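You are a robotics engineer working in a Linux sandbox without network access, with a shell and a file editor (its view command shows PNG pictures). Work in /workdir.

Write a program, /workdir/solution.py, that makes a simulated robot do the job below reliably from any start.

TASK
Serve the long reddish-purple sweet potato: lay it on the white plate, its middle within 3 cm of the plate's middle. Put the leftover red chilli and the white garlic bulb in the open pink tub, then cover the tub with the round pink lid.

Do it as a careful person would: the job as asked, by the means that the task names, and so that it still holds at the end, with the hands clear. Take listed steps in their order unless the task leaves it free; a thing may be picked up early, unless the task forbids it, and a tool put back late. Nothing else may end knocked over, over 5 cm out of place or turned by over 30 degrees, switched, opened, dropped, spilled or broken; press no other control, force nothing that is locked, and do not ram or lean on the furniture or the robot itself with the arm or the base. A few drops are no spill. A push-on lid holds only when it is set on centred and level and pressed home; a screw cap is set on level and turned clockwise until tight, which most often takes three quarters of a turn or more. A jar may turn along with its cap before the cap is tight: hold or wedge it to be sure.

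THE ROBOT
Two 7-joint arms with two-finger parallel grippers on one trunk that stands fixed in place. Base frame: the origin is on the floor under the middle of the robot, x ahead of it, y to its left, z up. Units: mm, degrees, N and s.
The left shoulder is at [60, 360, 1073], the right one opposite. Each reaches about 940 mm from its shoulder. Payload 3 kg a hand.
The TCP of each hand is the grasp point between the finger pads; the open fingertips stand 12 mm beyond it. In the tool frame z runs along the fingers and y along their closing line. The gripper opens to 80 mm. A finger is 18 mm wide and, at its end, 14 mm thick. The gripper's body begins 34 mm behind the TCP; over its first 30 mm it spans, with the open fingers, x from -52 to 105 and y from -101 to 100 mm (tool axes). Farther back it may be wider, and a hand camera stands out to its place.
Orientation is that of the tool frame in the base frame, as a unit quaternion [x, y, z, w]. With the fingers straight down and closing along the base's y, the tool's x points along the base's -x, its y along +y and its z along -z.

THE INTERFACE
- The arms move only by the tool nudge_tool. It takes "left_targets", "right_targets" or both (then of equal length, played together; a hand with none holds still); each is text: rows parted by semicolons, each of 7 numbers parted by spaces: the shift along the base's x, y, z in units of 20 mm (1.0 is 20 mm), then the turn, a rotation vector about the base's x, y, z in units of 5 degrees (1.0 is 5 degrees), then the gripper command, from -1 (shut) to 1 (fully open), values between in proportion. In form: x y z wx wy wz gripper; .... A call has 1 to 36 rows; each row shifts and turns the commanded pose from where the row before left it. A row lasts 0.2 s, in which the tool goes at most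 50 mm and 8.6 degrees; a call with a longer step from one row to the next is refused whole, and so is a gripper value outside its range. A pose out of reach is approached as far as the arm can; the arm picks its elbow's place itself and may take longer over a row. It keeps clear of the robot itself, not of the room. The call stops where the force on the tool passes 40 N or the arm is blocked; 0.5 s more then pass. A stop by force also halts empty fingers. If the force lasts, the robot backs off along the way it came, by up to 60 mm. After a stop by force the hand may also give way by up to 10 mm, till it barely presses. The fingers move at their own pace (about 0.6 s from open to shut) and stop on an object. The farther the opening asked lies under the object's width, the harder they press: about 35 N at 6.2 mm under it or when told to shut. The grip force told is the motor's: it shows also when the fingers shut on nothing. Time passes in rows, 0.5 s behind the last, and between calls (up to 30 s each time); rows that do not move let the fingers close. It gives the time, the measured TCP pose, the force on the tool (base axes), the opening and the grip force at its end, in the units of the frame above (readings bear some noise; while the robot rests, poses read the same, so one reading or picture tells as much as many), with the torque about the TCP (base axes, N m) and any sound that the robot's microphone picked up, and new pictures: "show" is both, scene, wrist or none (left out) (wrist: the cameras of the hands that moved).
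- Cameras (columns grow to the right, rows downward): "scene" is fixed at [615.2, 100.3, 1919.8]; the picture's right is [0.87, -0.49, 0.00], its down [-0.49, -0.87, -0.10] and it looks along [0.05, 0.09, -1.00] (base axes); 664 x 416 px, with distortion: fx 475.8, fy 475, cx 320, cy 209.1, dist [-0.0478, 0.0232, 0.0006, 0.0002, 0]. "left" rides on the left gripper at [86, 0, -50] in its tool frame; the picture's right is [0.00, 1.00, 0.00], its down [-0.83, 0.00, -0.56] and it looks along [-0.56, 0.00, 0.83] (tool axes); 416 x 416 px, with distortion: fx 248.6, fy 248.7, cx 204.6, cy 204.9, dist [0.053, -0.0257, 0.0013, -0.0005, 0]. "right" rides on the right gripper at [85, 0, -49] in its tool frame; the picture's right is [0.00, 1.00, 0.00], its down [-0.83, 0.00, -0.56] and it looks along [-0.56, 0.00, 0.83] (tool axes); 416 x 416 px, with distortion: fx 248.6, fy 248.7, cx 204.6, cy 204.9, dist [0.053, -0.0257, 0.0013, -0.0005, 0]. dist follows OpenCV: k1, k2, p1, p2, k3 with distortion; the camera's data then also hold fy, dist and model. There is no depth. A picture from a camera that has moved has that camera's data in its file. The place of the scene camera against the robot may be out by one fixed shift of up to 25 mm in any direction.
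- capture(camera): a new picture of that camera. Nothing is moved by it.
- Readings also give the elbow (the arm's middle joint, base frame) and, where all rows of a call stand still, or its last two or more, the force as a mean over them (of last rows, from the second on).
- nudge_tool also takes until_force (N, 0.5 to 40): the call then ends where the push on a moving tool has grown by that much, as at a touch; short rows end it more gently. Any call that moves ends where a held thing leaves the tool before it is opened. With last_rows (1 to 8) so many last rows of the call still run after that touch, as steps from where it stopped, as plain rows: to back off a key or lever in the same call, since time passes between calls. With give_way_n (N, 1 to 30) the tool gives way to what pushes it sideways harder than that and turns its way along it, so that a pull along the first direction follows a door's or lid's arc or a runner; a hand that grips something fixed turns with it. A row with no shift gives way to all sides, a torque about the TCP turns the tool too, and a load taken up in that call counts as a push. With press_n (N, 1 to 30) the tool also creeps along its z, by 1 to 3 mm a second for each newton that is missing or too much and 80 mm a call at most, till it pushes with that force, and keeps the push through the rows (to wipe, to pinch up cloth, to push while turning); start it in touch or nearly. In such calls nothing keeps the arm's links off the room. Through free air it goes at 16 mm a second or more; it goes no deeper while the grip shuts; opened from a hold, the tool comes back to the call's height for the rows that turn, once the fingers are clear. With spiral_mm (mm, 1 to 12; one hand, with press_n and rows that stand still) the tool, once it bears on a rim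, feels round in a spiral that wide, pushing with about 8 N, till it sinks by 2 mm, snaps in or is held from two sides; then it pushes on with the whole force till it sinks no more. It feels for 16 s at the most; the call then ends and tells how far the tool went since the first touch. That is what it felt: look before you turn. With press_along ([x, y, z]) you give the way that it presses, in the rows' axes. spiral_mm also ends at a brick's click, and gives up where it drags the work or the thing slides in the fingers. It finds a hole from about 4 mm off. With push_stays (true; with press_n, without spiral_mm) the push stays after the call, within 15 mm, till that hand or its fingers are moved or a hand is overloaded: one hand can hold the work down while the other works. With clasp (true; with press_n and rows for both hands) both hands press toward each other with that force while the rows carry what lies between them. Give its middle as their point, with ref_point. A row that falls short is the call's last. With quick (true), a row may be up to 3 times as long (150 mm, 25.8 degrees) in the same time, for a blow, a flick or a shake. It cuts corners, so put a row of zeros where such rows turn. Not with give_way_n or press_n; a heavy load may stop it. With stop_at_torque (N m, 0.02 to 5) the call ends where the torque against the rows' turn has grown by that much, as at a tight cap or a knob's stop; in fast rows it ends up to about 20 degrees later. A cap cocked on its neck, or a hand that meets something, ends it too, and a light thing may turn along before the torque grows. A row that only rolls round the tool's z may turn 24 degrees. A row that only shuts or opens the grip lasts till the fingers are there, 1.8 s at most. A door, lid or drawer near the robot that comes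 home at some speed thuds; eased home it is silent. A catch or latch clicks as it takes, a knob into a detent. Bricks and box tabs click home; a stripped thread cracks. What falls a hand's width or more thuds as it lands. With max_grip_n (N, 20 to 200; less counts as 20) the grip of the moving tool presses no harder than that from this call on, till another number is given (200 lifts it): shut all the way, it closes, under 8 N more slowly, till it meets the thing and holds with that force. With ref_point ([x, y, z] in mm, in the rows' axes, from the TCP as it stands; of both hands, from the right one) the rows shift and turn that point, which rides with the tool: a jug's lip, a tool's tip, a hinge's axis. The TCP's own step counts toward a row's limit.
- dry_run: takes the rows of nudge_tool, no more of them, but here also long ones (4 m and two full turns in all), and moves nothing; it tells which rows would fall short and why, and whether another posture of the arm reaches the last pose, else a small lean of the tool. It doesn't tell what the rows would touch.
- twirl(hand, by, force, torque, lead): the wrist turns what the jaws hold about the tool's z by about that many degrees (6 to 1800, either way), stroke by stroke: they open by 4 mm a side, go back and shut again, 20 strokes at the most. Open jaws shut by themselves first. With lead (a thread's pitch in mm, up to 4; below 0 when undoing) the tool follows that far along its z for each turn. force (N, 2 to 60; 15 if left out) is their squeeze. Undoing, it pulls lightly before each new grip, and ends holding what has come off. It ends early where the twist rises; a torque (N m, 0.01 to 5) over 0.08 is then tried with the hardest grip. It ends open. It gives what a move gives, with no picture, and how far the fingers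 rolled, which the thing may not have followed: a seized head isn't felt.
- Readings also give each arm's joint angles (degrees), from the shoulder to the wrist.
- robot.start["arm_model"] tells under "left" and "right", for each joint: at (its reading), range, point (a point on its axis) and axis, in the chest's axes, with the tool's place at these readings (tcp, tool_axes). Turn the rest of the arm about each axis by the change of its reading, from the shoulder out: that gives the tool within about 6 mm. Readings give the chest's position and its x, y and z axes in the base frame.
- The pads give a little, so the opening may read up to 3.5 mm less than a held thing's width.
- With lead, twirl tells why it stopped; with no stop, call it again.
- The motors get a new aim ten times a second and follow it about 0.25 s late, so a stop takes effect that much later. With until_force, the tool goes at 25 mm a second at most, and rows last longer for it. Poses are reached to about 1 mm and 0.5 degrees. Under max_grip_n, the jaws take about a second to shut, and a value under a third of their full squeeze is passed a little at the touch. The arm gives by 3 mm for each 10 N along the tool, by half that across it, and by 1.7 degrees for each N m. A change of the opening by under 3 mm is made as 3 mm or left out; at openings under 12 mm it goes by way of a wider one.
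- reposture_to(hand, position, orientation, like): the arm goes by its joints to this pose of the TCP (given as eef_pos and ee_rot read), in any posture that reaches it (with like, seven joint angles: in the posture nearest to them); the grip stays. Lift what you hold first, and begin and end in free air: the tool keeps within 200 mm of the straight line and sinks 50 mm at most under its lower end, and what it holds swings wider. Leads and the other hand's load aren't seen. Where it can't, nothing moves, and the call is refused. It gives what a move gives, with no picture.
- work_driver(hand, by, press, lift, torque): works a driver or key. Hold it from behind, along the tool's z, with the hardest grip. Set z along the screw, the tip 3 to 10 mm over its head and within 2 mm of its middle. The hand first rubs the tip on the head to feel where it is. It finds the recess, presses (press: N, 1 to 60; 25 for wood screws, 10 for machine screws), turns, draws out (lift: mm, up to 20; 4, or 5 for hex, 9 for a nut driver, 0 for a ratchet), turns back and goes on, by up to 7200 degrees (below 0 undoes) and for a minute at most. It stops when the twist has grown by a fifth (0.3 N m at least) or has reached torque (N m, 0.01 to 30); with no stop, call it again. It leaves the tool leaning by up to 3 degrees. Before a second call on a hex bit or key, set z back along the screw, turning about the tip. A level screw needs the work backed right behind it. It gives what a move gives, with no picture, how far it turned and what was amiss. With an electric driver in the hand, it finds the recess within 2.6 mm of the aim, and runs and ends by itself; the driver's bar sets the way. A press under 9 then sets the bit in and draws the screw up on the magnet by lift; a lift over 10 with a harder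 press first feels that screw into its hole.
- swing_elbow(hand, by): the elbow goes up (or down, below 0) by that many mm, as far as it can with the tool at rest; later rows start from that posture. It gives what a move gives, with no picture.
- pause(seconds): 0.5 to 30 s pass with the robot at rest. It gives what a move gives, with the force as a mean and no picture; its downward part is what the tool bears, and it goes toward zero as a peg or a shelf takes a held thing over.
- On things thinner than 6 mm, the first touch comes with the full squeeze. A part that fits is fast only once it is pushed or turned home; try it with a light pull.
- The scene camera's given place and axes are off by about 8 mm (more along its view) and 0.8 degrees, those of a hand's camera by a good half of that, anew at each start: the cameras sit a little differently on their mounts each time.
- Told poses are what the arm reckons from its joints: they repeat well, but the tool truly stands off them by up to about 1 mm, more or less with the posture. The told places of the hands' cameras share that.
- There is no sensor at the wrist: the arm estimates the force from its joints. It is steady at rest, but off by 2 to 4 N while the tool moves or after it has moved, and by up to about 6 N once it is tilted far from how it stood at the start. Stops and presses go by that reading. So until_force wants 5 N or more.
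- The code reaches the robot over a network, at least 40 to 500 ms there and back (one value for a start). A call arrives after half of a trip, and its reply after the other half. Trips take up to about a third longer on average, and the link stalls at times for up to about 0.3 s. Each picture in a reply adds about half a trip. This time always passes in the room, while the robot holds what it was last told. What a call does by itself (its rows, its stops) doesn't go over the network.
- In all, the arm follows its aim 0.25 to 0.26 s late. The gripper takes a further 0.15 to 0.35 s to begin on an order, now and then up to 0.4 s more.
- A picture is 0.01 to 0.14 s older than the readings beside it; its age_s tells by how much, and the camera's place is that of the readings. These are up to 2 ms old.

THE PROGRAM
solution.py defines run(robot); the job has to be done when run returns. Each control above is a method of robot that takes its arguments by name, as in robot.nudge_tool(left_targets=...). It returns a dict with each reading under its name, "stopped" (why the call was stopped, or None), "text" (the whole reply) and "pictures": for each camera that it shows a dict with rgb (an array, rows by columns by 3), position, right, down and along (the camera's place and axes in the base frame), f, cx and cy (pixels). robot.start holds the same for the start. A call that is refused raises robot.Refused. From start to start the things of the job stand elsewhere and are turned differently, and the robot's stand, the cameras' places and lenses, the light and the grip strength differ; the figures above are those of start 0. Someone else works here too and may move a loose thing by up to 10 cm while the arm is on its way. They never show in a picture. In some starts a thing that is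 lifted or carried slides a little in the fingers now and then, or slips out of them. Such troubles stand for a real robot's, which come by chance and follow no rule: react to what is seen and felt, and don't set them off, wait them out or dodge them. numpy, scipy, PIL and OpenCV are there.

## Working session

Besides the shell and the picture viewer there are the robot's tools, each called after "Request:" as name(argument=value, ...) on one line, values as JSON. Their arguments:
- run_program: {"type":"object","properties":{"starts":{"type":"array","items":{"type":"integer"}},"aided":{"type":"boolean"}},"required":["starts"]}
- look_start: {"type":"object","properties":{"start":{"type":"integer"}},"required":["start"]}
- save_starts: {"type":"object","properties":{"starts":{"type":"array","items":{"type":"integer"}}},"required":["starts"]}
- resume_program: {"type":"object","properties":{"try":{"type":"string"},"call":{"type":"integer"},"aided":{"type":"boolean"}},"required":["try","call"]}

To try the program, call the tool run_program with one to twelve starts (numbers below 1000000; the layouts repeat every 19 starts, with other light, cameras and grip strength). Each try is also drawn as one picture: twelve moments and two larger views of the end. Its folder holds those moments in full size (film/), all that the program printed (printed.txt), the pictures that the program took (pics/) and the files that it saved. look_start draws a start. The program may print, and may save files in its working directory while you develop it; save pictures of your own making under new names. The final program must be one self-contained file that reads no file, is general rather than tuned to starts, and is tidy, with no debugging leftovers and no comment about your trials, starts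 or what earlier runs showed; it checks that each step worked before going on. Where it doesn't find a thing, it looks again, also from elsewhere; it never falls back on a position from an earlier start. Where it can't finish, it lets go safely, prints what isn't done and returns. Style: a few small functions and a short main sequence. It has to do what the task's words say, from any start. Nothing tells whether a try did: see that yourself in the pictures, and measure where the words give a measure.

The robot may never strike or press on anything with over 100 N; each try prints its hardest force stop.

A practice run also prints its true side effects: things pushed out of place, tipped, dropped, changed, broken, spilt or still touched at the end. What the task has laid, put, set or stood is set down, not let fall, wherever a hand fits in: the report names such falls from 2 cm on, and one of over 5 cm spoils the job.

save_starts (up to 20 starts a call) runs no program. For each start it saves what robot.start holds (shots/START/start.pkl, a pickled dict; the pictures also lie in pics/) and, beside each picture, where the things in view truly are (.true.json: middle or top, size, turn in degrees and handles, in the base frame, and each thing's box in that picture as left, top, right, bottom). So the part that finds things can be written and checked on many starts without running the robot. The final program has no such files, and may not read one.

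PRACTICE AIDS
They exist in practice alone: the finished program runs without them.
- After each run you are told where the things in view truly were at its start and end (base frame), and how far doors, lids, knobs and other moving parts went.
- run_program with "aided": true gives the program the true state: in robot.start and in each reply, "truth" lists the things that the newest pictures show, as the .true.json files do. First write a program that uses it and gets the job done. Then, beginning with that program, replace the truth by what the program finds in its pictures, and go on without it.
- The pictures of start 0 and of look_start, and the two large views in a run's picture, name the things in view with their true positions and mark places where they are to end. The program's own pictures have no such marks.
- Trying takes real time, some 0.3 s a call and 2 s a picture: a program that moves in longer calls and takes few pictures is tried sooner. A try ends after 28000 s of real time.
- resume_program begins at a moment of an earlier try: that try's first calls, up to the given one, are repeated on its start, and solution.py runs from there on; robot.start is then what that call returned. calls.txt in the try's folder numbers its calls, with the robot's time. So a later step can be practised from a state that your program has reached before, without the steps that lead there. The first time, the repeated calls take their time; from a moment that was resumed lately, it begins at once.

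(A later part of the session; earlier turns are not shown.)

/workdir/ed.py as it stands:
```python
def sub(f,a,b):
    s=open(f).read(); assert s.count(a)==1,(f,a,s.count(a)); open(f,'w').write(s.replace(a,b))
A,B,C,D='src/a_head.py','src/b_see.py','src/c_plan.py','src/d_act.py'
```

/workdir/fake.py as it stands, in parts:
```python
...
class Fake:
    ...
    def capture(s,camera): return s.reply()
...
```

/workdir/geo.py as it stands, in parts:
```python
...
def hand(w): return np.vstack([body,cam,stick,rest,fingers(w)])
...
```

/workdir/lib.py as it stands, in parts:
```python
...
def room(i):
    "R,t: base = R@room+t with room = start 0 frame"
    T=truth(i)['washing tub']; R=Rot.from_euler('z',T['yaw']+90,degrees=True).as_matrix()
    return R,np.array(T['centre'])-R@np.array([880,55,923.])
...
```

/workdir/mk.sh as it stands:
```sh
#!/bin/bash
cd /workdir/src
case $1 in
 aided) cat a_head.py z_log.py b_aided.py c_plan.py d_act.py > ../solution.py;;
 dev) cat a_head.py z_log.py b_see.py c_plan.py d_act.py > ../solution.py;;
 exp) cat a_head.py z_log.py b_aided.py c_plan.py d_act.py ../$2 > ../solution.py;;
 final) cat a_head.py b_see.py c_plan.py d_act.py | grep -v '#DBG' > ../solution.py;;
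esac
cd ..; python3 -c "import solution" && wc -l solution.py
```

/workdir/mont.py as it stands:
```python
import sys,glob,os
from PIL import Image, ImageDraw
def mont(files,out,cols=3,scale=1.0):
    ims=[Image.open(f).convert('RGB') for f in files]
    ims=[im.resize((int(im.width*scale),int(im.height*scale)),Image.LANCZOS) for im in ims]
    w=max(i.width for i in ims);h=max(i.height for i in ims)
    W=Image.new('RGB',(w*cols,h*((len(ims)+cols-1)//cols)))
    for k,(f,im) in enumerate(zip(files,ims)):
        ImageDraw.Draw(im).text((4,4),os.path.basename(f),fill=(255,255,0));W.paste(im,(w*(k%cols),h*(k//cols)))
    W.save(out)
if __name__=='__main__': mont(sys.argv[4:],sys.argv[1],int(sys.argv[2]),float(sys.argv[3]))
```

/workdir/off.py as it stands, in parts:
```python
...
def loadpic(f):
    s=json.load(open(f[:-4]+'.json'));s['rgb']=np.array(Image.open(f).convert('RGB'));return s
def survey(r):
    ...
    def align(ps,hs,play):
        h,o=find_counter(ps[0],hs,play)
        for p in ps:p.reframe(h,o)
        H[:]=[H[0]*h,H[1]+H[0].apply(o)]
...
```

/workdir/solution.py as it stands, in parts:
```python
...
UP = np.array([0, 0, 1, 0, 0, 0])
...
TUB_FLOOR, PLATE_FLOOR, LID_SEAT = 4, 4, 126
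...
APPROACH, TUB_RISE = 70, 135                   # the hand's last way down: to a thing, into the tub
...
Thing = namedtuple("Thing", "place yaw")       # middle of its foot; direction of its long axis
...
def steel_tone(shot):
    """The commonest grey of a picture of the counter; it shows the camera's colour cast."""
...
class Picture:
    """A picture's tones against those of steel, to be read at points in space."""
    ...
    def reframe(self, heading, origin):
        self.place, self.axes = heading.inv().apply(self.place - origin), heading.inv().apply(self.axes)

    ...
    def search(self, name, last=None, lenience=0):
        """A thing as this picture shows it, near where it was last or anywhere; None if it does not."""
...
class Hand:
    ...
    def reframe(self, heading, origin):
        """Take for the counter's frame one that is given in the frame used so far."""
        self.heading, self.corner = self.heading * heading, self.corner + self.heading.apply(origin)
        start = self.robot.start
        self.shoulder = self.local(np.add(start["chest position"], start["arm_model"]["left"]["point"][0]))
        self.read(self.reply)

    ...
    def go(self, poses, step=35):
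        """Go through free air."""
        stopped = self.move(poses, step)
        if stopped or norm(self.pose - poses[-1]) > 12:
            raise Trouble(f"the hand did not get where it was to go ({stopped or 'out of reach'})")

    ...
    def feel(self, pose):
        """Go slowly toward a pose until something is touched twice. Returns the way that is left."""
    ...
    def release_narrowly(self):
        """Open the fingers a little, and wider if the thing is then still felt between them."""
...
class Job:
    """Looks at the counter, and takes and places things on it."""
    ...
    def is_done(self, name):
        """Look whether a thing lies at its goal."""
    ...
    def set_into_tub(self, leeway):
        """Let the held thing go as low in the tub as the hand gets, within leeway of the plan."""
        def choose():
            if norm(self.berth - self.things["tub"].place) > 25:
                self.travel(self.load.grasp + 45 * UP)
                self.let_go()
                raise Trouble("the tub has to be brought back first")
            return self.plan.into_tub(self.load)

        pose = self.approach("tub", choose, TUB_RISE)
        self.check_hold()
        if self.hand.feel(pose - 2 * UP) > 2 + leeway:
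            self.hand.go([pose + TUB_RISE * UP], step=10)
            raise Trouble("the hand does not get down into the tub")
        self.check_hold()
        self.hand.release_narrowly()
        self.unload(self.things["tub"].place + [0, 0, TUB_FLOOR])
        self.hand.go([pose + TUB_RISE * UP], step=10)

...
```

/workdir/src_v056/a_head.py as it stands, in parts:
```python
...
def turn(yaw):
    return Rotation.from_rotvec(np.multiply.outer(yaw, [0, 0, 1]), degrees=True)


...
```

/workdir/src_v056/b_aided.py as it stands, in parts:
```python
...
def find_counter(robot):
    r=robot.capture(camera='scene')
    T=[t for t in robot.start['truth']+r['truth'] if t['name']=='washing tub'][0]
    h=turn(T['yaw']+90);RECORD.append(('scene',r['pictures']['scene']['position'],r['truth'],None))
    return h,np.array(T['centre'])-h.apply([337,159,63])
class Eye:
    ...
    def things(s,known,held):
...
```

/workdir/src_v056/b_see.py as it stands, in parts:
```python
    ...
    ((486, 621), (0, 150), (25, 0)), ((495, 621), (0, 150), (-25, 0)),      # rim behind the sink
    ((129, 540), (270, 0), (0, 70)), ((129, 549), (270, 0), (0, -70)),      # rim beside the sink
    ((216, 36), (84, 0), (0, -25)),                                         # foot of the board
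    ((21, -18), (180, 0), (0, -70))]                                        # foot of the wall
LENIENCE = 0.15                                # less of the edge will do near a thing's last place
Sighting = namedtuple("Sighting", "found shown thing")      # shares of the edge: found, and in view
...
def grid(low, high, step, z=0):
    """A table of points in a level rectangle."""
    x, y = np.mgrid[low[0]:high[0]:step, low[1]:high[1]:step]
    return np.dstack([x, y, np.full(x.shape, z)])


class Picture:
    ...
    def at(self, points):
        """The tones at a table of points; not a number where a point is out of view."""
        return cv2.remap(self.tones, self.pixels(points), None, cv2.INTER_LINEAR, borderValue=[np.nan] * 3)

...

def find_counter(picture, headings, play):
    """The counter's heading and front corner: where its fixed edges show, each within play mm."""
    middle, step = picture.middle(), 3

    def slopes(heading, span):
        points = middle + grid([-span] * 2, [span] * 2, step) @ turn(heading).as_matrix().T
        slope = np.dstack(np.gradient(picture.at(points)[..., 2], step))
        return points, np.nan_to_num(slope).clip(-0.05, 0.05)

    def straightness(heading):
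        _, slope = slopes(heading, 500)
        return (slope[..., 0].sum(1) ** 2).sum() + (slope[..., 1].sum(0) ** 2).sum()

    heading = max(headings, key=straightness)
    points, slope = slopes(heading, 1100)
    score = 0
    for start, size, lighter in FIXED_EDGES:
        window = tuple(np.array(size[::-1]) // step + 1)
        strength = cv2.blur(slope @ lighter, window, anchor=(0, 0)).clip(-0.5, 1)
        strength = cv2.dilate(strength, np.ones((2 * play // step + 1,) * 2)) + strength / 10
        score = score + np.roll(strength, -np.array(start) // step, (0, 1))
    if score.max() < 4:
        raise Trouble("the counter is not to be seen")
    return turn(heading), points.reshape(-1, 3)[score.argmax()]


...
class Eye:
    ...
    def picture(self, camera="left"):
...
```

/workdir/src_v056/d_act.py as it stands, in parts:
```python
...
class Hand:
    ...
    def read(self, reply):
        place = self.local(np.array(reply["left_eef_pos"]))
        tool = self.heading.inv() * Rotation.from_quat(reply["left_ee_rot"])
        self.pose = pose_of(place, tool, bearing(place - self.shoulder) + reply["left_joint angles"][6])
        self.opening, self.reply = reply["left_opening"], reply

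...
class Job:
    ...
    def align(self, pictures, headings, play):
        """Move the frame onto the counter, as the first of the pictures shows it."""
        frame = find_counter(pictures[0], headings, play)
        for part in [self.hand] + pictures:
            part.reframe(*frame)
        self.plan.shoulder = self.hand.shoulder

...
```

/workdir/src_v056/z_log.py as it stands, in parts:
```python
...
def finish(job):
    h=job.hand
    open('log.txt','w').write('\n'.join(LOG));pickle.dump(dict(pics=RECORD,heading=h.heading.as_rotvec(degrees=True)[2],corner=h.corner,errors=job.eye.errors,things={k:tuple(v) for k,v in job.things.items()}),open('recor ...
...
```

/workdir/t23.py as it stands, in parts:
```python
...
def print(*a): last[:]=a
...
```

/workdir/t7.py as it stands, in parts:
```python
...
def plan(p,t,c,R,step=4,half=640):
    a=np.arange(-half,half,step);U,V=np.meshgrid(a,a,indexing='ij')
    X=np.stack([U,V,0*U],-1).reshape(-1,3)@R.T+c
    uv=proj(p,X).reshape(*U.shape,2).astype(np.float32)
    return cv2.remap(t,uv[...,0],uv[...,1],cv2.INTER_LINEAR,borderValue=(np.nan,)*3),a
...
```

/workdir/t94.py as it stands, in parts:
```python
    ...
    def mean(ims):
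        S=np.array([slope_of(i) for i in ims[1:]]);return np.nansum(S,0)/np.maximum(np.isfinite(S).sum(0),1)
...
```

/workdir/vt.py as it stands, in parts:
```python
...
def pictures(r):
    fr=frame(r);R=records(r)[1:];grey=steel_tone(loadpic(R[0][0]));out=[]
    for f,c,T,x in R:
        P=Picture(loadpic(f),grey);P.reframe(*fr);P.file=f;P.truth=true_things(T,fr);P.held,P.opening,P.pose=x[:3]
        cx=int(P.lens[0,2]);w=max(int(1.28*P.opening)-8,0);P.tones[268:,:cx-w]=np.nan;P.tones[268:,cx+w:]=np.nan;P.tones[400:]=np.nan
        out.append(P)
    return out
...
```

```bash
cd /workdir && python3 - <<'EOF'
exec(open('ed.py').read())
sub(B, """    ((129, 540), (270, 0), (0, 70)), ((129, 549), (270, 0), (0, -70)),      # rim beside the sink
    ((216, 36), (84, 0), (0, -25)),                                         # foot of the board
    ((21, -18), (180, 0), (0, -70))]                                        # foot of the wall
""", """    ((129, 537), (270, 0), (0, 70)), ((129, 546), (270, 0), (0, -70)),      # rim beside the sink
    ((216, 33), (84, 0), (0, -25)), ((468, 33), (72, 0), (0, -25)),         # foot of the board
    ((21, -18), (180, 0), (0, -70)), ((21, -3), (180, 0), (0, -30)),        # foot of the wall, side lip
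    ((567, 60), (0, 390), (-35, 0))]                                        # back edge
""")
sub(B, """def find_counter(picture, headings, play):
    \"\"\"The counter's heading and front corner: where its fixed edges show, each within play mm.\"\"\"
    middle, step = picture.middle(), 3

    def slopes(heading, span):
        points = middle + grid([-span] * 2, [span] * 2, step) @ turn(heading).as_matrix().T
        slope = np.dstack(np.gradient(picture.at(points)[..., 2], step))
        return points, np.nan_to_num(slope).clip(-0.05, 0.05)
""", """def find_counter(pictures, headings, play):
    \"\"\"The counter's heading and front corner: where its fixed edges show, each within play mm.\"\"\"
    middle, step = pictures[0].middle(), 3

    def slopes(heading, span):
        points = middle + grid([-span] * 2, [span] * 2, step) @ turn(heading).as_matrix().T
        each = [np.dstack(np.gradient(picture.at(points)[..., 2], step)) for picture in pictures]
        return points, np.nansum(np.clip(each, -0.05, 0.05), axis=0) / len(each) ** 0.5
""")
sub(D, """        \"\"\"Move the frame onto the counter, as the first of the pictures shows it.\"\"\"
        frame = find_counter(pictures[0], headings, play)
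""", """        \"\"\"Move the frame onto the counter, as the pictures show it.\"\"\"
        frame = find_counter(pictures, headings, play)
""")
EOF
sed -i 's/find_counter(ps\[0\],hs,play)/find_counter(ps,hs,play)/' off.py; cp frames.pkl frames_old.pkl
cat >> t92.py <<'EOF'
    print('heading',np.mean([o[2] for o in out if len(o)>2]),np.abs([o[2] for o in out if len(o)>2]).max(), 'max',np.abs(D).max(0))
EOF
OMP_NUM_THREADS=1 OPENBLAS_NUM_THREADS=1 timeout 570 python3 t92.py; python3 -c "
import pickle,numpy as np
F=[o for o in pickle.load(open('frames_old.pkl','rb')) if len(o)>2];print('old heading',np.mean([o[2] for o in F]),np.abs([o[2] for o in F]).max())"
```

```text
92 2
030_start75 [ 5.  -3.4  0. ] 0.6
92 [-0.3  0.4  0. ] [4.3 3.4 0. ]
heading -0.051941482346919234 0.5558052168867379 max [5.3 4.  0. ]
old heading -0.09107191712952807 0.48535575459597624
```

```bash
cd /workdir && python3 mont.py m.png 4 1.0 $(for n in 064 072 085 092 105 121 128 142; do echo runs/056_start171/pics/${n}_left.png; done); python3 off.py 056_start171 | sed -n 10,20p
```

```text
053_left.png chilli[45, 333, 0]101
064_left.png tub[312, 174, 0]0
072_left.png chilli[38, 350, 0]108
085_left.png plate[110, 168, 0]0 chilli[91, 350, 0]112
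092_left.png plate[109, 170, 0]0 chilli[92, 346, 0]115
105_left.png
121_left.png tub[312, 174, 0]-0
128_left.png garlic[240, 490, 0]0
142_left.png
161_left.png tub[313, 177, 0]-0 lid[418, 369, 0]-0
166_left.png
```

View /workdir/m.png

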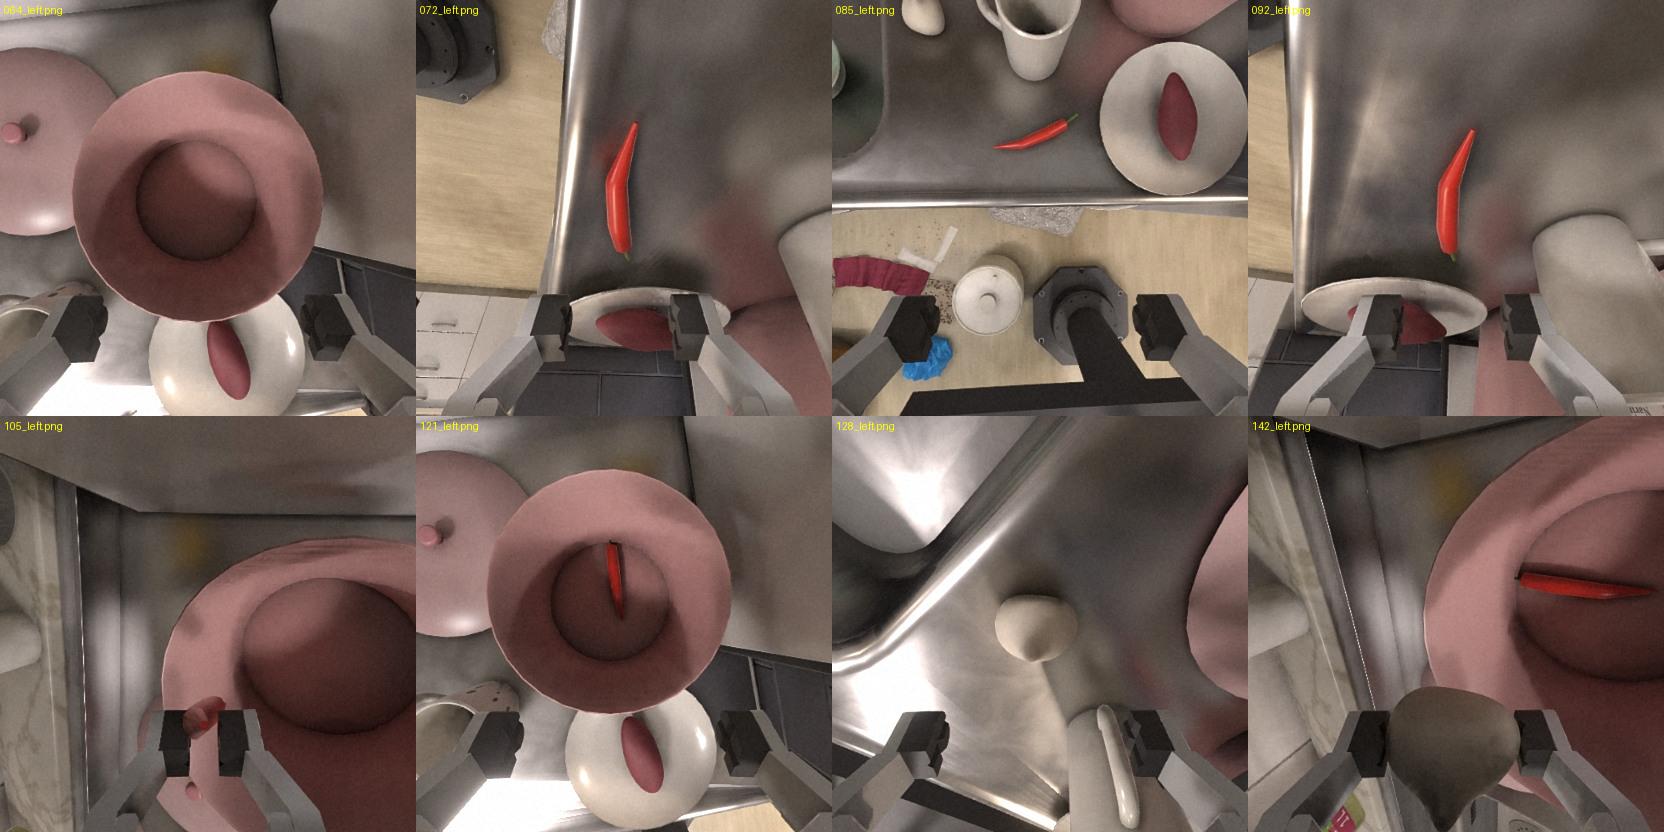

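```bash
cd /workdir && cat > stub.py <<'EOF'
import numpy as np
from scipy.spatial.transform import Rotation as R
def run(robot):
    r=robot.start
    print(r['text'].split('\n')[0:8]);print('stopped',r.get('stopped'))
    T={}
    for cam in ('left','scene'):
        for x in robot.capture(camera=cam).get('truth'): T[x['name']]=x
    for n in ('chilli','washing tub'):
        print(T.get(n))
    if 'chilli' in T: print('chilli in tool',R.from_quat(r['left_ee_rot']).inv().apply(np.array(T['chilli']['centre'])-r['left_eef_pos']).round(1))
EOF
cp stub.py solution.py
```

```text
(no output)
```

Request:
resume_program(try="056_start171", call=88, aided=true)

```text
start 171: the program ran to its end; ended at 190 s after 2 calls; force stops 0; side effects: veg is still touched; picture: runs/057_start171/film.png
truly, at the start (base frame, mm): sweet potato middle [593.0, 379.0, 880.0], turned 1.0 degrees; plate middle [651.0, 63.0, 871.0], turned -97.0 degrees; chilli middle [579.0, 252.0, 867.0], turned 104.0 degrees; washing tub middle [880.0, 55.0, 923.0], turned -90.0 degrees; garlic middle [780.0, 385.0, 882.0], turned 17.0 degrees; tub lid middle [960.0, 265.0, 882.0], turned -90.0 degrees
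truly, at the end (base frame, mm): sweet potato middle [651.0, 64.0, 884.0], turned 12.0 degrees; plate middle [651.0, 63.0, 871.0], turned -97.0 degrees; chilli middle [901.0, 48.0, 914.0], turned -115.0 degrees; washing tub middle [852.0, 70.0, 923.0], turned -89.0 degrees; garlic middle [780.0, 385.0, 882.0], turned 17.0 degrees; tub lid middle [960.0, 265.0, 882.0], turned -90.0 degrees; chopping board middle [925.0, -91.0, 1090.0], turned 180.0 degrees; mug middle [750.0, 263.0, 910.0], turned 60.0 degrees; kitchen roll middle [1148.0, 82.0, 1110.0], turned -90.0 degrees; soy sauce bottle middle [1172.0, -50.0, 1125.0], turned -125.0 degrees; sieve middle [927.0, 375.0, 1182.0], turned -90.0 degrees
truly, parts that move: right sink door turns from 0 (shut) to 95 (open) degrees: 0 at the start, 0 to 0 on the way, 0 at the end; corner cupboard door turns from 0 (shut) to 95 (open) degrees: 0 at the start, 0 to 0 on the way, 0 at the end
['time: 189.6', 'left_eef_pos: [891.0, 44.6, 934.3]', 'left_ee_rot: [0.683, -0.672, 0.283, -0.043]', 'left_contact_force: [2.6, 0.5, 2.1]', 'left_ft_torque: [0.0, 0.32, -0.08]', 'left_opening: 10.8', 'left_grasp_force: 17.3', 'left_joint angles: [25.4, 64.4, -10.9, 48.6, 28.2, 37.2, 96.3]']
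stopped stopped in row 32 (left hand): the force on the tool changed by as much as was asked; the commanded pose now lies on the row's line, as far along as the tool got
{'name': 'chilli', 'centre': [901.0, 48.0, 914.0], 'size': [105.0, 18.0, 15.0], 'yaw': -115.0, 'tilt': 69, 'foot_top_z': [863.0, 964.0]}
{'name': 'washing tub', 'centre': [852.0, 70.0, 923.0], 'size': [216.0, 205.0, 126.0], 'yaw': -89.0, 'tilt': 0, 'foot_top_z': [860.0, 986.0]}
chilli in tool [-10.5  -0.3  20.3]
```

```bash
cd /workdir && python3 - <<'EOF'
exec(open('ed.py').read())
sub(D, """        if self.hand.feel(pose - 2 * UP) > 2 + leeway:
            self.hand.go([pose + TUB_RISE * UP], step=10)
""", """        hanging = (norm(self.load.balls[:, :3], axis=1) + self.load.balls[:, 3]).max()
        self.hand.feel(pose - 2 * UP)          # a thing that has swung down meets the floor early
        if self.hand.pose[2] > max(pose[2] + leeway, TUB_FLOOR + hanging):
            self.hand.go([pose + TUB_RISE * UP], step=10)
""")
EOF
./mk.sh dev; python3 off.py 056_start171 | head -1; cat >> solution.py <<'EOF'

def run(robot):
    job=Job(robot);h=job.hand
    if 'arm_model' not in robot.start: print('no arm model')
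    h.reframe(turn(0),[543,-104,0]);job.plan.shoulder=h.shoulder
    job.eye.errors['left']=np.array(ERR)
    job.things.update(tub=Thing(np.array([310.,174,0]),0),lid=Thing(np.array([417.,369,0]),0),plate=Thing(np.array([108.,167,0]),0),
        potato=Thing(np.array([108.,168,4]),12),garlic=Thing(np.array([237.,489,0]),0),mug=Thing(np.array([197.,350,0]),60))
    job.eye.greys['left']=np.array(GREY,np.float32)
    job.berth=job.things['tub'].place
    h.gripper=-1;pose=h.pose-13*UP
    try:
        h.feel(pose-2*UP);print(h.pose,h.opening)
        h.release_narrowly()
        job.things['chilli']=Thing(job.things['tub'].place+[0,0,4],0)
        h.go([pose+TUB_RISE*UP],step=10)
        print('done?',job.is_done('chilli'),job.things['chilli'])
    finally: finish(job)
EOF
python3 - <<'EOF'
exec(open('/workdir/off.py').read().split("if __name__")[0])
H,err,ps=survey('056_start171');g=steel_tone(loadpic('/workdir/runs/056_start171/pics/007_left.png'))
open('/workdir/solution.py','a').write(f"ERR={err['left'].tolist()}\nGREY={g.tolist()}\n")
EOF
```

```text
1086 solution.py
[ 0.  0. -0.] [ 541.  -103.3  860. ] {'scene': array([-11.5,  -4.1, -13.5,  -0.1,  -0.9,   0.2]), 'left': array([ 0.3, -2.4, -1.9,  0.3,  0. ,  0.4])}
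```

Request:
resume_program(try="056_start171", call=88)

```text
start 171: the program ran to its end; ended at 218 s after 15 calls; force stops 0; side effects: chilli was let fall 4 cm into its place; picture: runs/058_start171/film.png
truly, at the start (base frame, mm): sweet potato middle [593.0, 379.0, 880.0], turned 1.0 degrees; plate middle [651.0, 63.0, 871.0], turned -97.0 degrees; chilli middle [579.0, 252.0, 867.0], turned 104.0 degrees; washing tub middle [880.0, 55.0, 923.0], turned -90.0 degrees; garlic middle [780.0, 385.0, 882.0], turned 17.0 degrees; tub lid middle [960.0, 265.0, 882.0], turned -90.0 degrees
truly, at the end (base frame, mm): sweet potato middle [651.0, 64.0, 884.0], turned 12.0 degrees; plate middle [651.0, 63.0, 871.0], turned -97.0 degrees; chilli middle [888.0, 27.0, 871.0], turned -127.0 degrees; washing tub middle [853.0, 70.0, 923.0], turned -89.0 degrees; garlic middle [780.0, 385.0, 882.0], turned 17.0 degrees; tub lid middle [960.0, 265.0, 882.0], turned -90.0 degrees; chopping board middle [925.0, -91.0, 1090.0], turned 180.0 degrees; mug middle [750.0, 263.0, 910.0], turned 60.0 degrees; sieve middle [927.0, 375.0, 1182.0], turned -90.0 degrees; kitchen roll middle [1148.0, 82.0, 1110.0], turned -90.0 degrees; soy sauce bottle middle [1172.0, -50.0, 1125.0], turned -125.0 degrees
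[347.8 148.6  74.   26.9 -19.7  90.8] 10.8
done? True Thing(place=array([348.5, 133.8,   4. ]), yaw=np.float64(51.74583162212532))
```

```bash
cd /workdir && cut -c1-220 runs/058_start171/log.txt; ./mk.sh final
```

```text
191.4 move [347.8 148.6  74.   26.9 -19.7  90.8] err [-0.2  0.  14.7 -0.  -0.2 -0.2] F [1.5, -1.2, 2.4] q [ 25.  64. -11.  49.  28.  37.  96.] op 10.8 stopped in row 6 (left hand): the force on the tool changed by as muc
192.8 grip [347.8 149.5  74.   26.4 -19.4  90.8] err [0. 0. 0. 0. 0. 0.] F [1.8, 0.0, 2.0] q [ 25.  65. -11.  48.  28.  38.  96.] op 18.8 
196.0 grip [347.7 149.4  74.   26.4 -19.4  90.8] err [0. 0. 0. 0. 0. 0.] F [1.9, 0.0, 2.1] q [ 25.  65. -11.  48.  28.  38.  96.] op 2.6 
197.6 grip [347.7 149.4  73.9  26.4 -19.4  90.8] err [0. 0. 0. 0. 0. 0.] F [1.9, -0.1, 2.0] q [ 25.  65. -11.  48.  28.  38.  96.] op 10.6 
200.8 move [347.4 148.2 195.3  26.8 -19.5  90.8] err [-0.6 -0.4 -1.  -0.2 -0.  -0.1] F [0.7, -0.8, 1.2] q [ 25.  59. -13.  41.  25.  50. 101.] op 10.6 
 ROUTE [[231.0, 199.0, 256.0, 33.0, -8.0, -188.0]]
203.4 move [318.4 161.  211.2  28.6 -16.9  21. ] err [ 0.2  0.1  0.7  0.3 -0.4 -0.1] F [1.6, -0.9, 1.2] q [23. 45. -4. 63. 13. 40. 34.] op 10.6 
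204.3 swing [318.5 161.  211.2  28.5 -16.9  21.3] err [ 0.3  0.1  0.7  0.2 -0.3  0.1] F [1.8, -1.2, 1.2] q [23. 45. -4. 63. 14. 40. 34.] op 10.6 
207.1 move [289.2 174.2 225.1  29.5 -13.6 -48.6] err [ 0.2  0.6 -0.7 -0.2 -0.  -0.1] F [1.2, -1.0, 1.5] q [ 16.  36.   6.  76.  -1.  36. -28.] op 10.6 
208.0 swing [289.2 174.1 225.3  29.4 -13.5 -48.4] err [ 0.2  0.5 -0.5 -0.3  0.1  0.1] F [1.9, -1.3, 0.4] q [ 16.  36.   6.  76.  -1.  36. -28.] op 10.6 
210.8 move [ 260.5  187.1  241.5   31.3  -10.8 -118.4] err [ 0.7  0.8  0.5  0.2 -0.2 -0.1] F [2.8, 0.1, -0.4] q [  7.  30.  17.  86. -15.  33. -89.] op 10.6 
211.7 swing [ 260.1  186.8  241.4   31.4  -10.6 -118.4] err [ 0.3  0.5  0.4  0.2 -0.1 -0.1] F [3.0, 0.2, -0.2] q [  7.  30.  17.  86. -15.  33. -89.] op 10.6 
214.3 move [ 231.2  198.9  255.5   32.6   -7.4 -188. ] err [ 0.6 -0.1 -0.7 -0.1  0.2 -0.1] F [3.3, 0.1, 1.3] q [  -3.   24.   28.   93.  -27.   34. -150.] op 10.6 
215.3 swing [ 231.2  198.9  255.4   32.4   -7.5 -187.9] err [ 0.6 -0.1 -0.8 -0.2  0.1  0. ] F [2.7, -0.8, 0.6] q [  -3.   24.   28.   93.  -27.   34. -150.] op 10.6 
217.4 grip [ 231.2  198.9  255.4   32.4   -7.5 -187.9] err [0. 0. 0. 0. 0. 0.] F [2.8, -0.8, 0.6] q [  -3.   24.   28.   93.  -27.   34. -150.] op 80.0 
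 PIC 0 left
   tub [310.6 175.2   0. ] 0 moved 1.3
   lid [415.9 369.3   0. ] -0 moved 1.1
   potato [106.2 168.9   0. ] 10 moved 2.0
   chilli [349.3 133.    0. ] 52 moved 56.8
1056 solution.py
```

```bash
cd /workdir && ./mk.sh final && grep -c "DBG\|ERR=" solution.py; awk 'length>108' solution.py | wc -l; cp solution.py final_v059.py; rm -rf src_v059; cp -r src src_v059; diff final_v056.py solution.py
```

```text
1056 solution.py
0
0
191,193c191,194
<     ((129, 540), (270, 0), (0, 70)), ((129, 549), (270, 0), (0, -70)),      # rim beside the sink
<     ((216, 36), (84, 0), (0, -25)),                                         # foot of the board
<     ((21, -18), (180, 0), (0, -70))]                                        # foot of the wall
---
>     ((129, 537), (270, 0), (0, 70)), ((129, 546), (270, 0), (0, -70)),      # rim beside the sink
>     ((216, 33), (84, 0), (0, -25)), ((468, 33), (72, 0), (0, -25)),         # foot of the board
>     ((21, -18), (180, 0), (0, -70)), ((21, -3), (180, 0), (0, -30)),        # foot of the wall, side lip
>     ((567, 60), (0, 390), (-35, 0))]                                        # back edge
364c365
< def find_counter(picture, headings, play):
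---
> def find_counter(pictures, headings, play):
366c367
<     middle, step = picture.middle(), 3
---
>     middle, step = pictures[0].middle(), 3
370,371c371,372
<         slope = np.dstack(np.gradient(picture.at(points)[..., 2], step))
<         return points, np.nan_to_num(slope).clip(-0.05, 0.05)
---
>         each = [np.dstack(np.gradient(picture.at(points)[..., 2], step)) for picture in pictures]
>         return points, np.nansum(np.clip(each, -0.05, 0.05), axis=0) / len(each) ** 0.5
830,831c831,832
<         """Move the frame onto the counter, as the first of the pictures shows it."""
<         frame = find_counter(pictures[0], headings, play)
---
>         """Move the frame onto the counter, as the pictures show it."""
>         frame = find_counter(pictures, headings, play)
955c956,958
<         if self.hand.feel(pose - 2 * UP) > 2 + leeway:
---
>         hanging = (norm(self.load.balls[:, :3], axis=1) + self.load.balls[:, 3]).max()
>         self.hand.feel(pose - 2 * UP)          # a thing that has swung down meets the floor early
>         if self.hand.pose[2] > max(pose[2] + leeway, TUB_FLOOR + hanging):
```

Request:
run_program(starts=[181,182,183,184,185,186,187,188,189,190])

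```text
start 181: the program ran to its end; ended at 286 s after 135 calls; force stops 0; side effects: chilli was let fall 2 cm into its place; garlic was let fall 3 cm into its place; picture: runs/059_start181/film.png
truly, at the start (base frame, mm): sweet potato middle [589.0, 395.0, 880.0], turned 1.0 degrees; plate middle [560.0, 80.0, 871.0], turned -90.0 degrees; chilli middle [502.0, 288.0, 867.0], turned -90.0 degrees; washing tub middle [780.0, 55.0, 923.0], turned -90.0 degrees; garlic middle [724.0, 403.0, 882.0], turned 1.0 degrees; tub lid middle [860.0, 265.0, 882.0], turned -90.0 degrees; sieve middle [826.0, 375.0, 1182.0], turned -90.0 degrees
truly, at the end (base frame, mm): sweet potato middle [559.0, 80.0, 884.0], turned 14.0 degrees; plate middle [560.0, 80.0, 871.0], turned -90.0 degrees; washing tub middle [780.0, 57.0, 923.0], turned -90.0 degrees; tub lid middle [781.0, 56.0, 1008.0], turned -126.0 degrees; mug middle [650.0, 263.0, 910.0], turned 60.0 degrees; fridge freezer door middle [508.0, -568.0, 1265.0], turned to 0.0 degrees (shut 0.0, open 112.0); chopping board middle [825.0, -91.0, 1090.0], turned 180.0 degrees; sieve middle [826.0, 375.0, 1182.0], turned -90.0 degrees
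truly, parts that move: right sink door turns from 0 (shut) to 95 (open) degrees: 0 at the start, 0 to 0 on the way, 0 at the end; corner cupboard door turns from 0 (shut) to 95 (open) degrees: 0 at the start, 0 to 0 on the way, 0 at the end; fridge freezer door turns from 0 (shut) to 112 (open) degrees: 0 at the start, 0 to 0 on the way, 0 at the end

start 182: the program ran to its end; ended at 303 s after 137 calls; force stops 0; side effects: chilli was let fall 3 cm into its place; garlic was let fall 3 cm into its place; picture: runs/059_start182/film.png
truly, at the start (base frame, mm): sweet potato middle [552.0, 483.0, 880.0], turned 1.0 degrees; plate middle [560.0, 180.0, 871.0], turned -90.0 degrees; chilli middle [521.0, 350.0, 867.0], turned 39.0 degrees; washing tub middle [780.0, 155.0, 923.0], turned -90.0 degrees; garlic middle [655.0, 495.0, 882.0], turned -22.0 degrees; tub lid middle [860.0, 365.0, 882.0], turned -90.0 degrees; sieve middle [826.0, 475.0, 1182.0], turned -90.0 degrees; mug middle [650.0, 363.0, 910.0], turned 60.0 degrees
truly, at the end (base frame, mm): sweet potato middle [560.0, 182.0, 884.0], turned 16.0 degrees; plate middle [560.0, 180.0, 871.0], turned -90.0 degrees; washing tub middle [784.0, 160.0, 923.0], turned -93.0 degrees; tub lid middle [783.0, 160.0, 1008.0], turned -114.0 degrees; mug middle [650.0, 363.0, 910.0], turned 60.0 degrees; fridge freezer door middle [508.0, -468.0, 1265.0], turned to 0.0 degrees (shut 0.0, open 112.0); chopping board middle [825.0, 9.0, 1090.0], turned -180.0 degrees; sieve middle [826.0, 475.0, 1182.0], turned -90.0 degrees
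truly, parts that move: fridge freezer door turns from 0 (shut) to 112 (open) degrees: 0 at the start, 0 to 0 on the way, 0 at the end; right sink door turns from 0 (shut) to 95 (open) degrees: 0 at the start, 0 to 0 on the way, 0 at the end; corner cupboard door turns from 0 (shut) to 95 (open) degrees: 0 at the start, 0 to 0 on the way, 0 at the end

start 183: the program ran to its end; ended at 354 s after 159 calls; force stops 0; side effects: chilli was let fall 4 cm into its place; picture: runs/059_start183/film.png
truly, at the start (base frame, mm): sweet potato middle [137.0, 693.0, 880.0], turned 46.0 degrees; plate middle [410.0, 523.0, 871.0], turned -45.0 degrees; chilli middle [215.0, 657.0, 867.0], turned 81.0 degrees; washing tub middle [583.0, 661.0, 923.0], turned -45.0 degrees; garlic middle [266.0, 823.0, 882.0], turned 134.0 degrees; tub lid middle [491.0, 866.0, 882.0], turned -45.0 degrees; sieve middle [390.0, 920.0, 1182.0], turned -45.0 degrees; paper cup stack middle [295.0, 1111.0, 1318.0], turned -92.0 degrees; fridge freezer door middle [832.0, 29.0, 1265.0], turned to 0.0 degrees (shut 0.0, open 112.0)
truly, at the end (base frame, mm): sweet potato middle [410.0, 526.0, 884.0], turned 47.0 degrees; plate middle [410.0, 523.0, 871.0], turned -45.0 degrees; washing tub middle [581.0, 669.0, 923.0], turned -48.0 degrees; tub lid middle [582.0, 668.0, 1008.0], turned -81.0 degrees; mug middle [344.0, 717.0, 910.0], turned 105.0 degrees; chopping board middle [718.0, 590.0, 1090.0], turned -135.0 degrees; sieve middle [390.0, 920.0, 1182.0], turned -45.0 degrees
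truly, parts that move: fridge freezer door turns from 0 (shut) to 112 (open) degrees: 0 at the start, 0 to 0 on the way, 0 at the end; right sink door turns from 0 (shut) to 95 (open) degrees: 0 at the start, 0 to 0 on the way, 0 at the end; corner cupboard door turns from 0 (shut) to 95 (open) degrees: 0 at the start, 0 to 0 on the way, 0 at the end
solution.py:468: RuntimeWarning: invalid value encountered in arcsin
  bend = np.degrees(np.arcsin((forearm * np.cross(along, side)).sum(1)))
Trying again: the fingers did not close on the chilli.

start 184: the program ran to its end; ended at 446 s after 188 calls; force stops 0; side effects: chilli was let fall 2 cm into its place; picture: runs/059_start184/film.png
truly, at the start (base frame, mm): sweet potato middle [575.0, 384.0, 880.0], turned 1.0 degrees; plate middle [610.0, 80.0, 871.0], turned -90.0 degrees; chilli middle [582.0, 260.0, 867.0], turned -71.0 degrees; washing tub middle [830.0, 55.0, 923.0], turned -90.0 degrees; garlic middle [723.0, 382.0, 882.0], turned 137.0 degrees; tub lid middle [910.0, 265.0, 882.0], turned -90.0 degrees; sieve middle [876.0, 375.0, 1182.0], turned -90.0 degrees; mug middle [700.0, 263.0, 910.0], turned 60.0 degrees; chopping board middle [875.0, -91.0, 1090.0], turned 180.0 degrees
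truly, at the end (base frame, mm): sweet potato middle [609.0, 81.0, 884.0], turned 17.0 degrees; plate middle [610.0, 80.0, 871.0], turned -90.0 degrees; washing tub middle [831.0, 55.0, 923.0], turned -91.0 degrees; tub lid middle [833.0, 58.0, 1008.0], turned -114.0 degrees; mug middle [699.0, 263.0, 910.0], turned 61.0 degrees; chopping board middle [875.0, -91.0, 1090.0], turned 180.0 degrees; fridge freezer door middle [558.0, -568.0, 1265.0], turned to 0.0 degrees (shut 0.0, open 112.0); sieve middle [876.0, 375.0, 1182.0], turned -90.0 degrees
truly, parts that move: right sink door turns from 0 (shut) to 95 (open) degrees: 0 at the start, 0 to 0 on the way, 0 at the end; corner cupboard door turns from 0 (shut) to 95 (open) degrees: 0 at the start, 0 to 0 on the way, 0 at the end; fridge freezer door turns from 0 (shut) to 112 (open) degrees: 0 at the start, 0 to 0 on the way, 0 at the end
Trying again: the fingers did not close on the lid.

start 185: the program ran to its end; ended at 312 s after 128 calls; force stops 0; side effects: chilli was let fall 2 cm into its place; picture: runs/059_start185/film.png
truly, at the start (base frame, mm): sweet potato middle [613.0, 498.0, 880.0], turned 1.0 degrees; plate middle [560.0, 180.0, 871.0], turned -90.0 degrees; chilli middle [522.0, 410.0, 867.0], turned 87.0 degrees; washing tub middle [780.0, 155.0, 923.0], turned -90.0 degrees; garlic middle [724.0, 503.0, 882.0], turned 1.0 degrees; tub lid middle [860.0, 365.0, 882.0], turned -90.0 degrees; sieve middle [826.0, 475.0, 1182.0], turned -90.0 degrees; mug middle [650.0, 363.0, 910.0], turned 60.0 degrees
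truly, at the end (base frame, mm): sweet potato middle [560.0, 181.0, 884.0], turned 8.0 degrees; plate middle [560.0, 180.0, 871.0], turned -90.0 degrees; washing tub middle [785.0, 158.0, 923.0], turned -90.0 degrees; tub lid middle [784.0, 157.0, 1008.0], turned -114.0 degrees; mug middle [650.0, 363.0, 910.0], turned 60.0 degrees; fridge freezer door middle [508.0, -468.0, 1265.0], turned to 0.0 degrees (shut 0.0, open 112.0); chopping board middle [825.0, 9.0, 1090.0], turned 180.0 degrees; sieve middle [826.0, 475.0, 1182.0], turned -90.0 degrees
truly, parts that move: fridge freezer door turns from 0 (shut) to 112 (open) degrees: 0 at the start, 0 to 0 on the way, 0 at the end; right sink door turns from 0 (shut) to 95 (open) degrees: 0 at the start, 0 to 0 on the way, 0 at the end; corner cupboard door turns from 0 (shut) to 95 (open) degrees: 0 at the start, 0 to 0 on the way, 0 at the end

start 186: the program ran to its end; ended at 318 s after 140 calls; force stops 0; side effects: chilli was let fall 4 cm into its place; picture: runs/059_start186/film.png
truly, at the start (base frame, mm): sweet potato middle [187.0, 756.0, 880.0], turned 46.0 degrees; plate middle [410.0, 523.0, 871.0], turned -45.0 degrees; chilli middle [186.0, 659.0, 867.0], turned 51.0 degrees; washing tub middle [583.0, 661.0, 923.0], turned -45.0 degrees; garlic middle [298.0, 868.0, 882.0], turned 46.0 degrees; tub lid middle [491.0, 866.0, 882.0], turned -45.0 degrees; fridge freezer door middle [832.0, 29.0, 1265.0], turned to 0.0 degrees (shut 0.0, open 112.0); chopping board middle [718.0, 590.0, 1090.0], turned -135.0 degrees; mug middle [344.0, 717.0, 910.0], turned 105.0 degrees
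truly, at the end (base frame, mm): sweet potato middle [411.0, 525.0, 884.0], turned 64.0 degrees; plate middle [410.0, 523.0, 871.0], turned -45.0 degrees; washing tub middle [582.0, 662.0, 923.0], turned -44.0 degrees; tub lid middle [581.0, 659.0, 1008.0], turned -69.0 degrees; mug middle [344.0, 717.0, 910.0], turned 105.0 degrees; chopping board middle [718.0, 590.0, 1090.0], turned -135.0 degrees; sieve middle [390.0, 920.0, 1182.0], turned -45.0 degrees
truly, parts that move: fridge freezer door turns from 0 (shut) to 112 (open) degrees: 0 at the start, 0 to 0 on the way, 0 at the end; right sink door turns from 0 (shut) to 95 (open) degrees: 0 at the start, 0 to 0 on the way, 0 at the end; corner cupboard door turns from 0 (shut) to 95 (open) degrees: 0 at the start, 0 to 0 on the way, 0 at the end
Trying again: the hand did not get where it was to go (stopped in row 3 (left hand): the held thing left the tool; the commanded pose is now the measured one).

start 187: the program ran to its end; ended at 336 s after 152 calls; force stops 0; side effects: chilli was let fall 3 cm into its place; garlic was let fall 3 cm into its place; picture: runs/059_start187/film.png
truly, at the start (base frame, mm): sweet potato middle [603.0, 385.0, 880.0], turned 1.0 degrees; plate middle [560.0, 80.0, 871.0], turned -90.0 degrees; chilli middle [540.0, 267.0, 867.0], turned 116.0 degrees; washing tub middle [780.0, 55.0, 923.0], turned -90.0 degrees; garlic middle [725.0, 403.0, 882.0], turned 1.0 degrees; tub lid middle [860.0, 265.0, 882.0], turned -90.0 degrees; sieve middle [827.0, 375.0, 1182.0], turned -90.0 degrees; mug middle [650.0, 263.0, 910.0], turned 60.0 degrees
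truly, at the end (base frame, mm): sweet potato middle [558.0, 80.0, 884.0], turned 1.0 degrees; plate middle [560.0, 80.0, 871.0], turned -90.0 degrees; washing tub middle [780.0, 59.0, 923.0], turned -92.0 degrees; tub lid middle [781.0, 59.0, 1008.0], turned -114.0 degrees; mug middle [650.0, 263.0, 910.0], turned 60.0 degrees; fridge freezer door middle [508.0, -568.0, 1265.0], turned to 0.0 degrees (shut 0.0, open 112.0); chopping board middle [825.0, -91.0, 1090.0], turned 180.0 degrees; sieve middle [827.0, 375.0, 1182.0], turned -90.0 degrees
truly, parts that move: right sink door turns from 0 (shut) to 95 (open) degrees: 0 at the start, 0 to 0 on the way, 0 at the end; corner cupboard door turns from 0 (shut) to 95 (open) degrees: 0 at the start, 0 to 0 on the way, 0 at the end; fridge freezer door turns from 0 (shut) to 112 (open) degrees: 0 at the start, 0 to 0 on the way, 0 at the end
Trying again: the hand did not get where it was to go (stopped in row 5 (left hand): the held thing left the tool; the commanded pose is now the measured one).

start 188: the program ran to its end; ended at 297 s after 140 calls; force stops 0; side effects: none; picture: runs/059_start188/film.png
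truly, at the start (base frame, mm): sweet potato middle [587.0, 373.0, 880.0], turned 1.0 degrees; plate middle [610.0, 80.0, 871.0], turned -90.0 degrees; chilli middle [548.0, 226.0, 867.0], turned 23.0 degrees; washing tub middle [830.0, 55.0, 923.0], turned -90.0 degrees; garlic middle [716.0, 372.0, 882.0], turned -176.0 degrees; tub lid middle [910.0, 265.0, 882.0], turned -90.0 degrees; sieve middle [877.0, 375.0, 1182.0], turned -90.0 degrees; mug middle [700.0, 263.0, 910.0], turned 60.0 degrees
truly, at the end (base frame, mm): sweet potato middle [608.0, 81.0, 884.0], turned 17.0 degrees; plate middle [610.0, 80.0, 871.0], turned -90.0 degrees; washing tub middle [834.0, 56.0, 923.0], turned -92.0 degrees; tub lid middle [834.0, 57.0, 1008.0], turned -126.0 degrees; mug middle [700.0, 263.0, 910.0], turned 60.0 degrees; chopping board middle [875.0, -91.0, 1090.0], turned 180.0 degrees; fridge freezer door middle [558.0, -568.0, 1265.0], turned to 0.0 degrees (shut 0.0, open 112.0); sieve middle [877.0, 375.0, 1182.0], turned -90.0 degrees
truly, parts that move: fridge freezer door turns from 0 (shut) to 112 (open) degrees: 0 at the start, 0 to 0 on the way, 0 at the end; right sink door turns from 0 (shut) to 95 (open) degrees: 0 at the start, 0 to 0 on the way, 0 at the end; corner cupboard door turns from 0 (shut) to 95 (open) degrees: 0 at the start, 0 to 0 on the way, 0 at the end

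start 189: the program ran to its end; ended at 376 s after 141 calls; force stops 0; side effects: chilli was let fall 3 cm into its place; garlic was let fall 3 cm into its place; picture: runs/059_start189/film.png
truly, at the start (base frame, mm): sweet potato middle [684.0, 389.0, 880.0], turned 1.0 degrees; plate middle [660.0, 80.0, 871.0], turned -90.0 degrees; chilli middle [610.0, 294.0, 867.0], turned 78.0 degrees; washing tub middle [880.0, 55.0, 923.0], turned -90.0 degrees; garlic middle [824.0, 403.0, 882.0], turned 1.0 degrees; tub lid middle [960.0, 265.0, 882.0], turned -90.0 degrees; mug middle [750.0, 263.0, 910.0], turned 60.0 degrees
truly, at the end (base frame, mm): sweet potato middle [659.0, 81.0, 884.0], turned 15.0 degrees; plate middle [660.0, 80.0, 871.0], turned -90.0 degrees; washing tub middle [858.0, 70.0, 923.0], turned -93.0 degrees; tub lid middle [859.0, 70.0, 1008.0], turned -96.0 degrees; mug middle [750.0, 263.0, 910.0], turned 60.0 degrees; chopping board middle [925.0, -91.0, 1090.0], turned -180.0 degrees; sieve middle [926.0, 375.0, 1182.0], turned -90.0 degrees
truly, parts that move: right sink door turns from 0 (shut) to 95 (open) degrees: 0 at the start, 0 to 0 on the way, 0 at the end; corner cupboard door turns from 0 (shut) to 95 (open) degrees: 0 at the start, 0 to 0 on the way, 0 at the end

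start 190: the program ran to its end; ended at 363 s after 149 calls; force stops 0; side effects: chilli was let fall 3 cm into its place; picture: runs/059_start190/film.png
truly, at the start (base frame, mm): sweet potato middle [593.0, 379.0, 880.0], turned 1.0 degrees; plate middle [651.0, 63.0, 871.0], turned -97.0 degrees; chilli middle [579.0, 252.0, 867.0], turned 104.0 degrees; washing tub middle [880.0, 55.0, 923.0], turned -90.0 degrees; garlic middle [780.0, 385.0, 882.0], turned 17.0 degrees; tub lid middle [960.0, 265.0, 882.0], turned -90.0 degrees
truly, at the end (base frame, mm): sweet potato middle [650.0, 65.0, 884.0], turned 13.0 degrees; plate middle [651.0, 63.0, 871.0], turned -97.0 degrees; washing tub middle [854.0, 67.0, 923.0], turned -91.0 degrees; tub lid middle [857.0, 70.0, 1008.0], turned -102.0 degrees; mug middle [750.0, 263.0, 910.0], turned 60.0 degrees; chopping board middle [925.0, -91.0, 1090.0], turned 180.0 degrees; sieve middle [927.0, 375.0, 1182.0], turned -90.0 degrees
truly, parts that move: right sink door turns from 0 (shut) to 95 (open) degrees: 0 at the start, 0 to 0 on the way, 0 at the end; corner cupboard door turns from 0 (shut) to 95 (open) degrees: 0 at the start, 0 to 0 on the way, 0 at the end
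Trying again: the fingers did not close on the chilli.
```

```bash
cd /workdir && python3 - <<'EOF'
exec(open('ed.py').read())
sub(C, """        bend = np.degrees(np.arcsin((forearm * np.cross(along, side)).sum(1)))
""", """        bend = np.degrees(np.arcsin((forearm * np.cross(along, side)).sum(1).clip(-1, 1)))
""")
EOF
./mk.sh final; grep -n "arcsin\|arccos" solution.py
cat > chk.py <<'EOF'
# for each try: the last hand picture that shows the open tub from above, and the end of the film
import sys
exec(open('/workdir/off.py').read().split("if __name__")[0])
from PIL import ImageDraw
from lib import room
rows=[]
for r in sys.argv[1:]:
    R,t=room(int(r.split('start')[1])%19);T=Rotation.from_matrix(R),t+R@[543,-104,860]
    fs=sorted(f for f in glob.glob(f'runs/{r}/pics/*_left.png') if '/000_' not in f);grey=steel_tone(loadpic(fs[0]));pick=None
    for f in fs[::-1]:
        P=Picture(loadpic(f),grey);P.reframe(*T);tub=P.search('tub')
        if tub and norm((P.place-tub.place)[:2])<70 and P.place[2]>280 and not((l:=P.search('lid')) and l.place[2]): pick=f;break
    a=Image.open(pick).convert('RGB').crop((58,30,358,330));e=Image.open(fs[-2]).convert('RGB').resize((300,300));g=Image.open(fs[-1]).convert('RGB').resize((300,300))
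    ImageDraw.Draw(a).text((4,4),r,fill=(255,255,0));rows.append(np.vstack([a,e]))
n=(len(rows)+1)//2;rows+=[0*rows[0]]*(2*n-len(rows))
Image.fromarray(np.vstack([np.hstack(rows[:n]),np.hstack(rows[n:])])).save('m.png')
EOF
python3 chk.py $(ls runs | grep ^059_)
```

```text
1056 solution.py
101:    return np.degrees(np.arccos(-rotation(poses).apply(unit(CAMERA_AXIS))[:, 2]))
107:    lean = along[:2] * np.degrees(np.arccos(min(-along[2], 1))) / max(norm(along[:2]), 1e-9)
463:            rise = np.arccos(((stretch ** 2 + 47600) / (786 * stretch)).clip(-1, 1)) + 0.21
468:        bend = np.degrees(np.arcsin((forearm * np.cross(along, side)).sum(1).clip(-1, 1)))
544:            axes = np.degrees(np.arcsin(rotation(poses).as_matrix().clip(-1, 1)))
545:            skew = np.degrees(np.arcsin((rotation(poses).apply([0, 1, 0]) @ axis).clip(-1, 1)))
```

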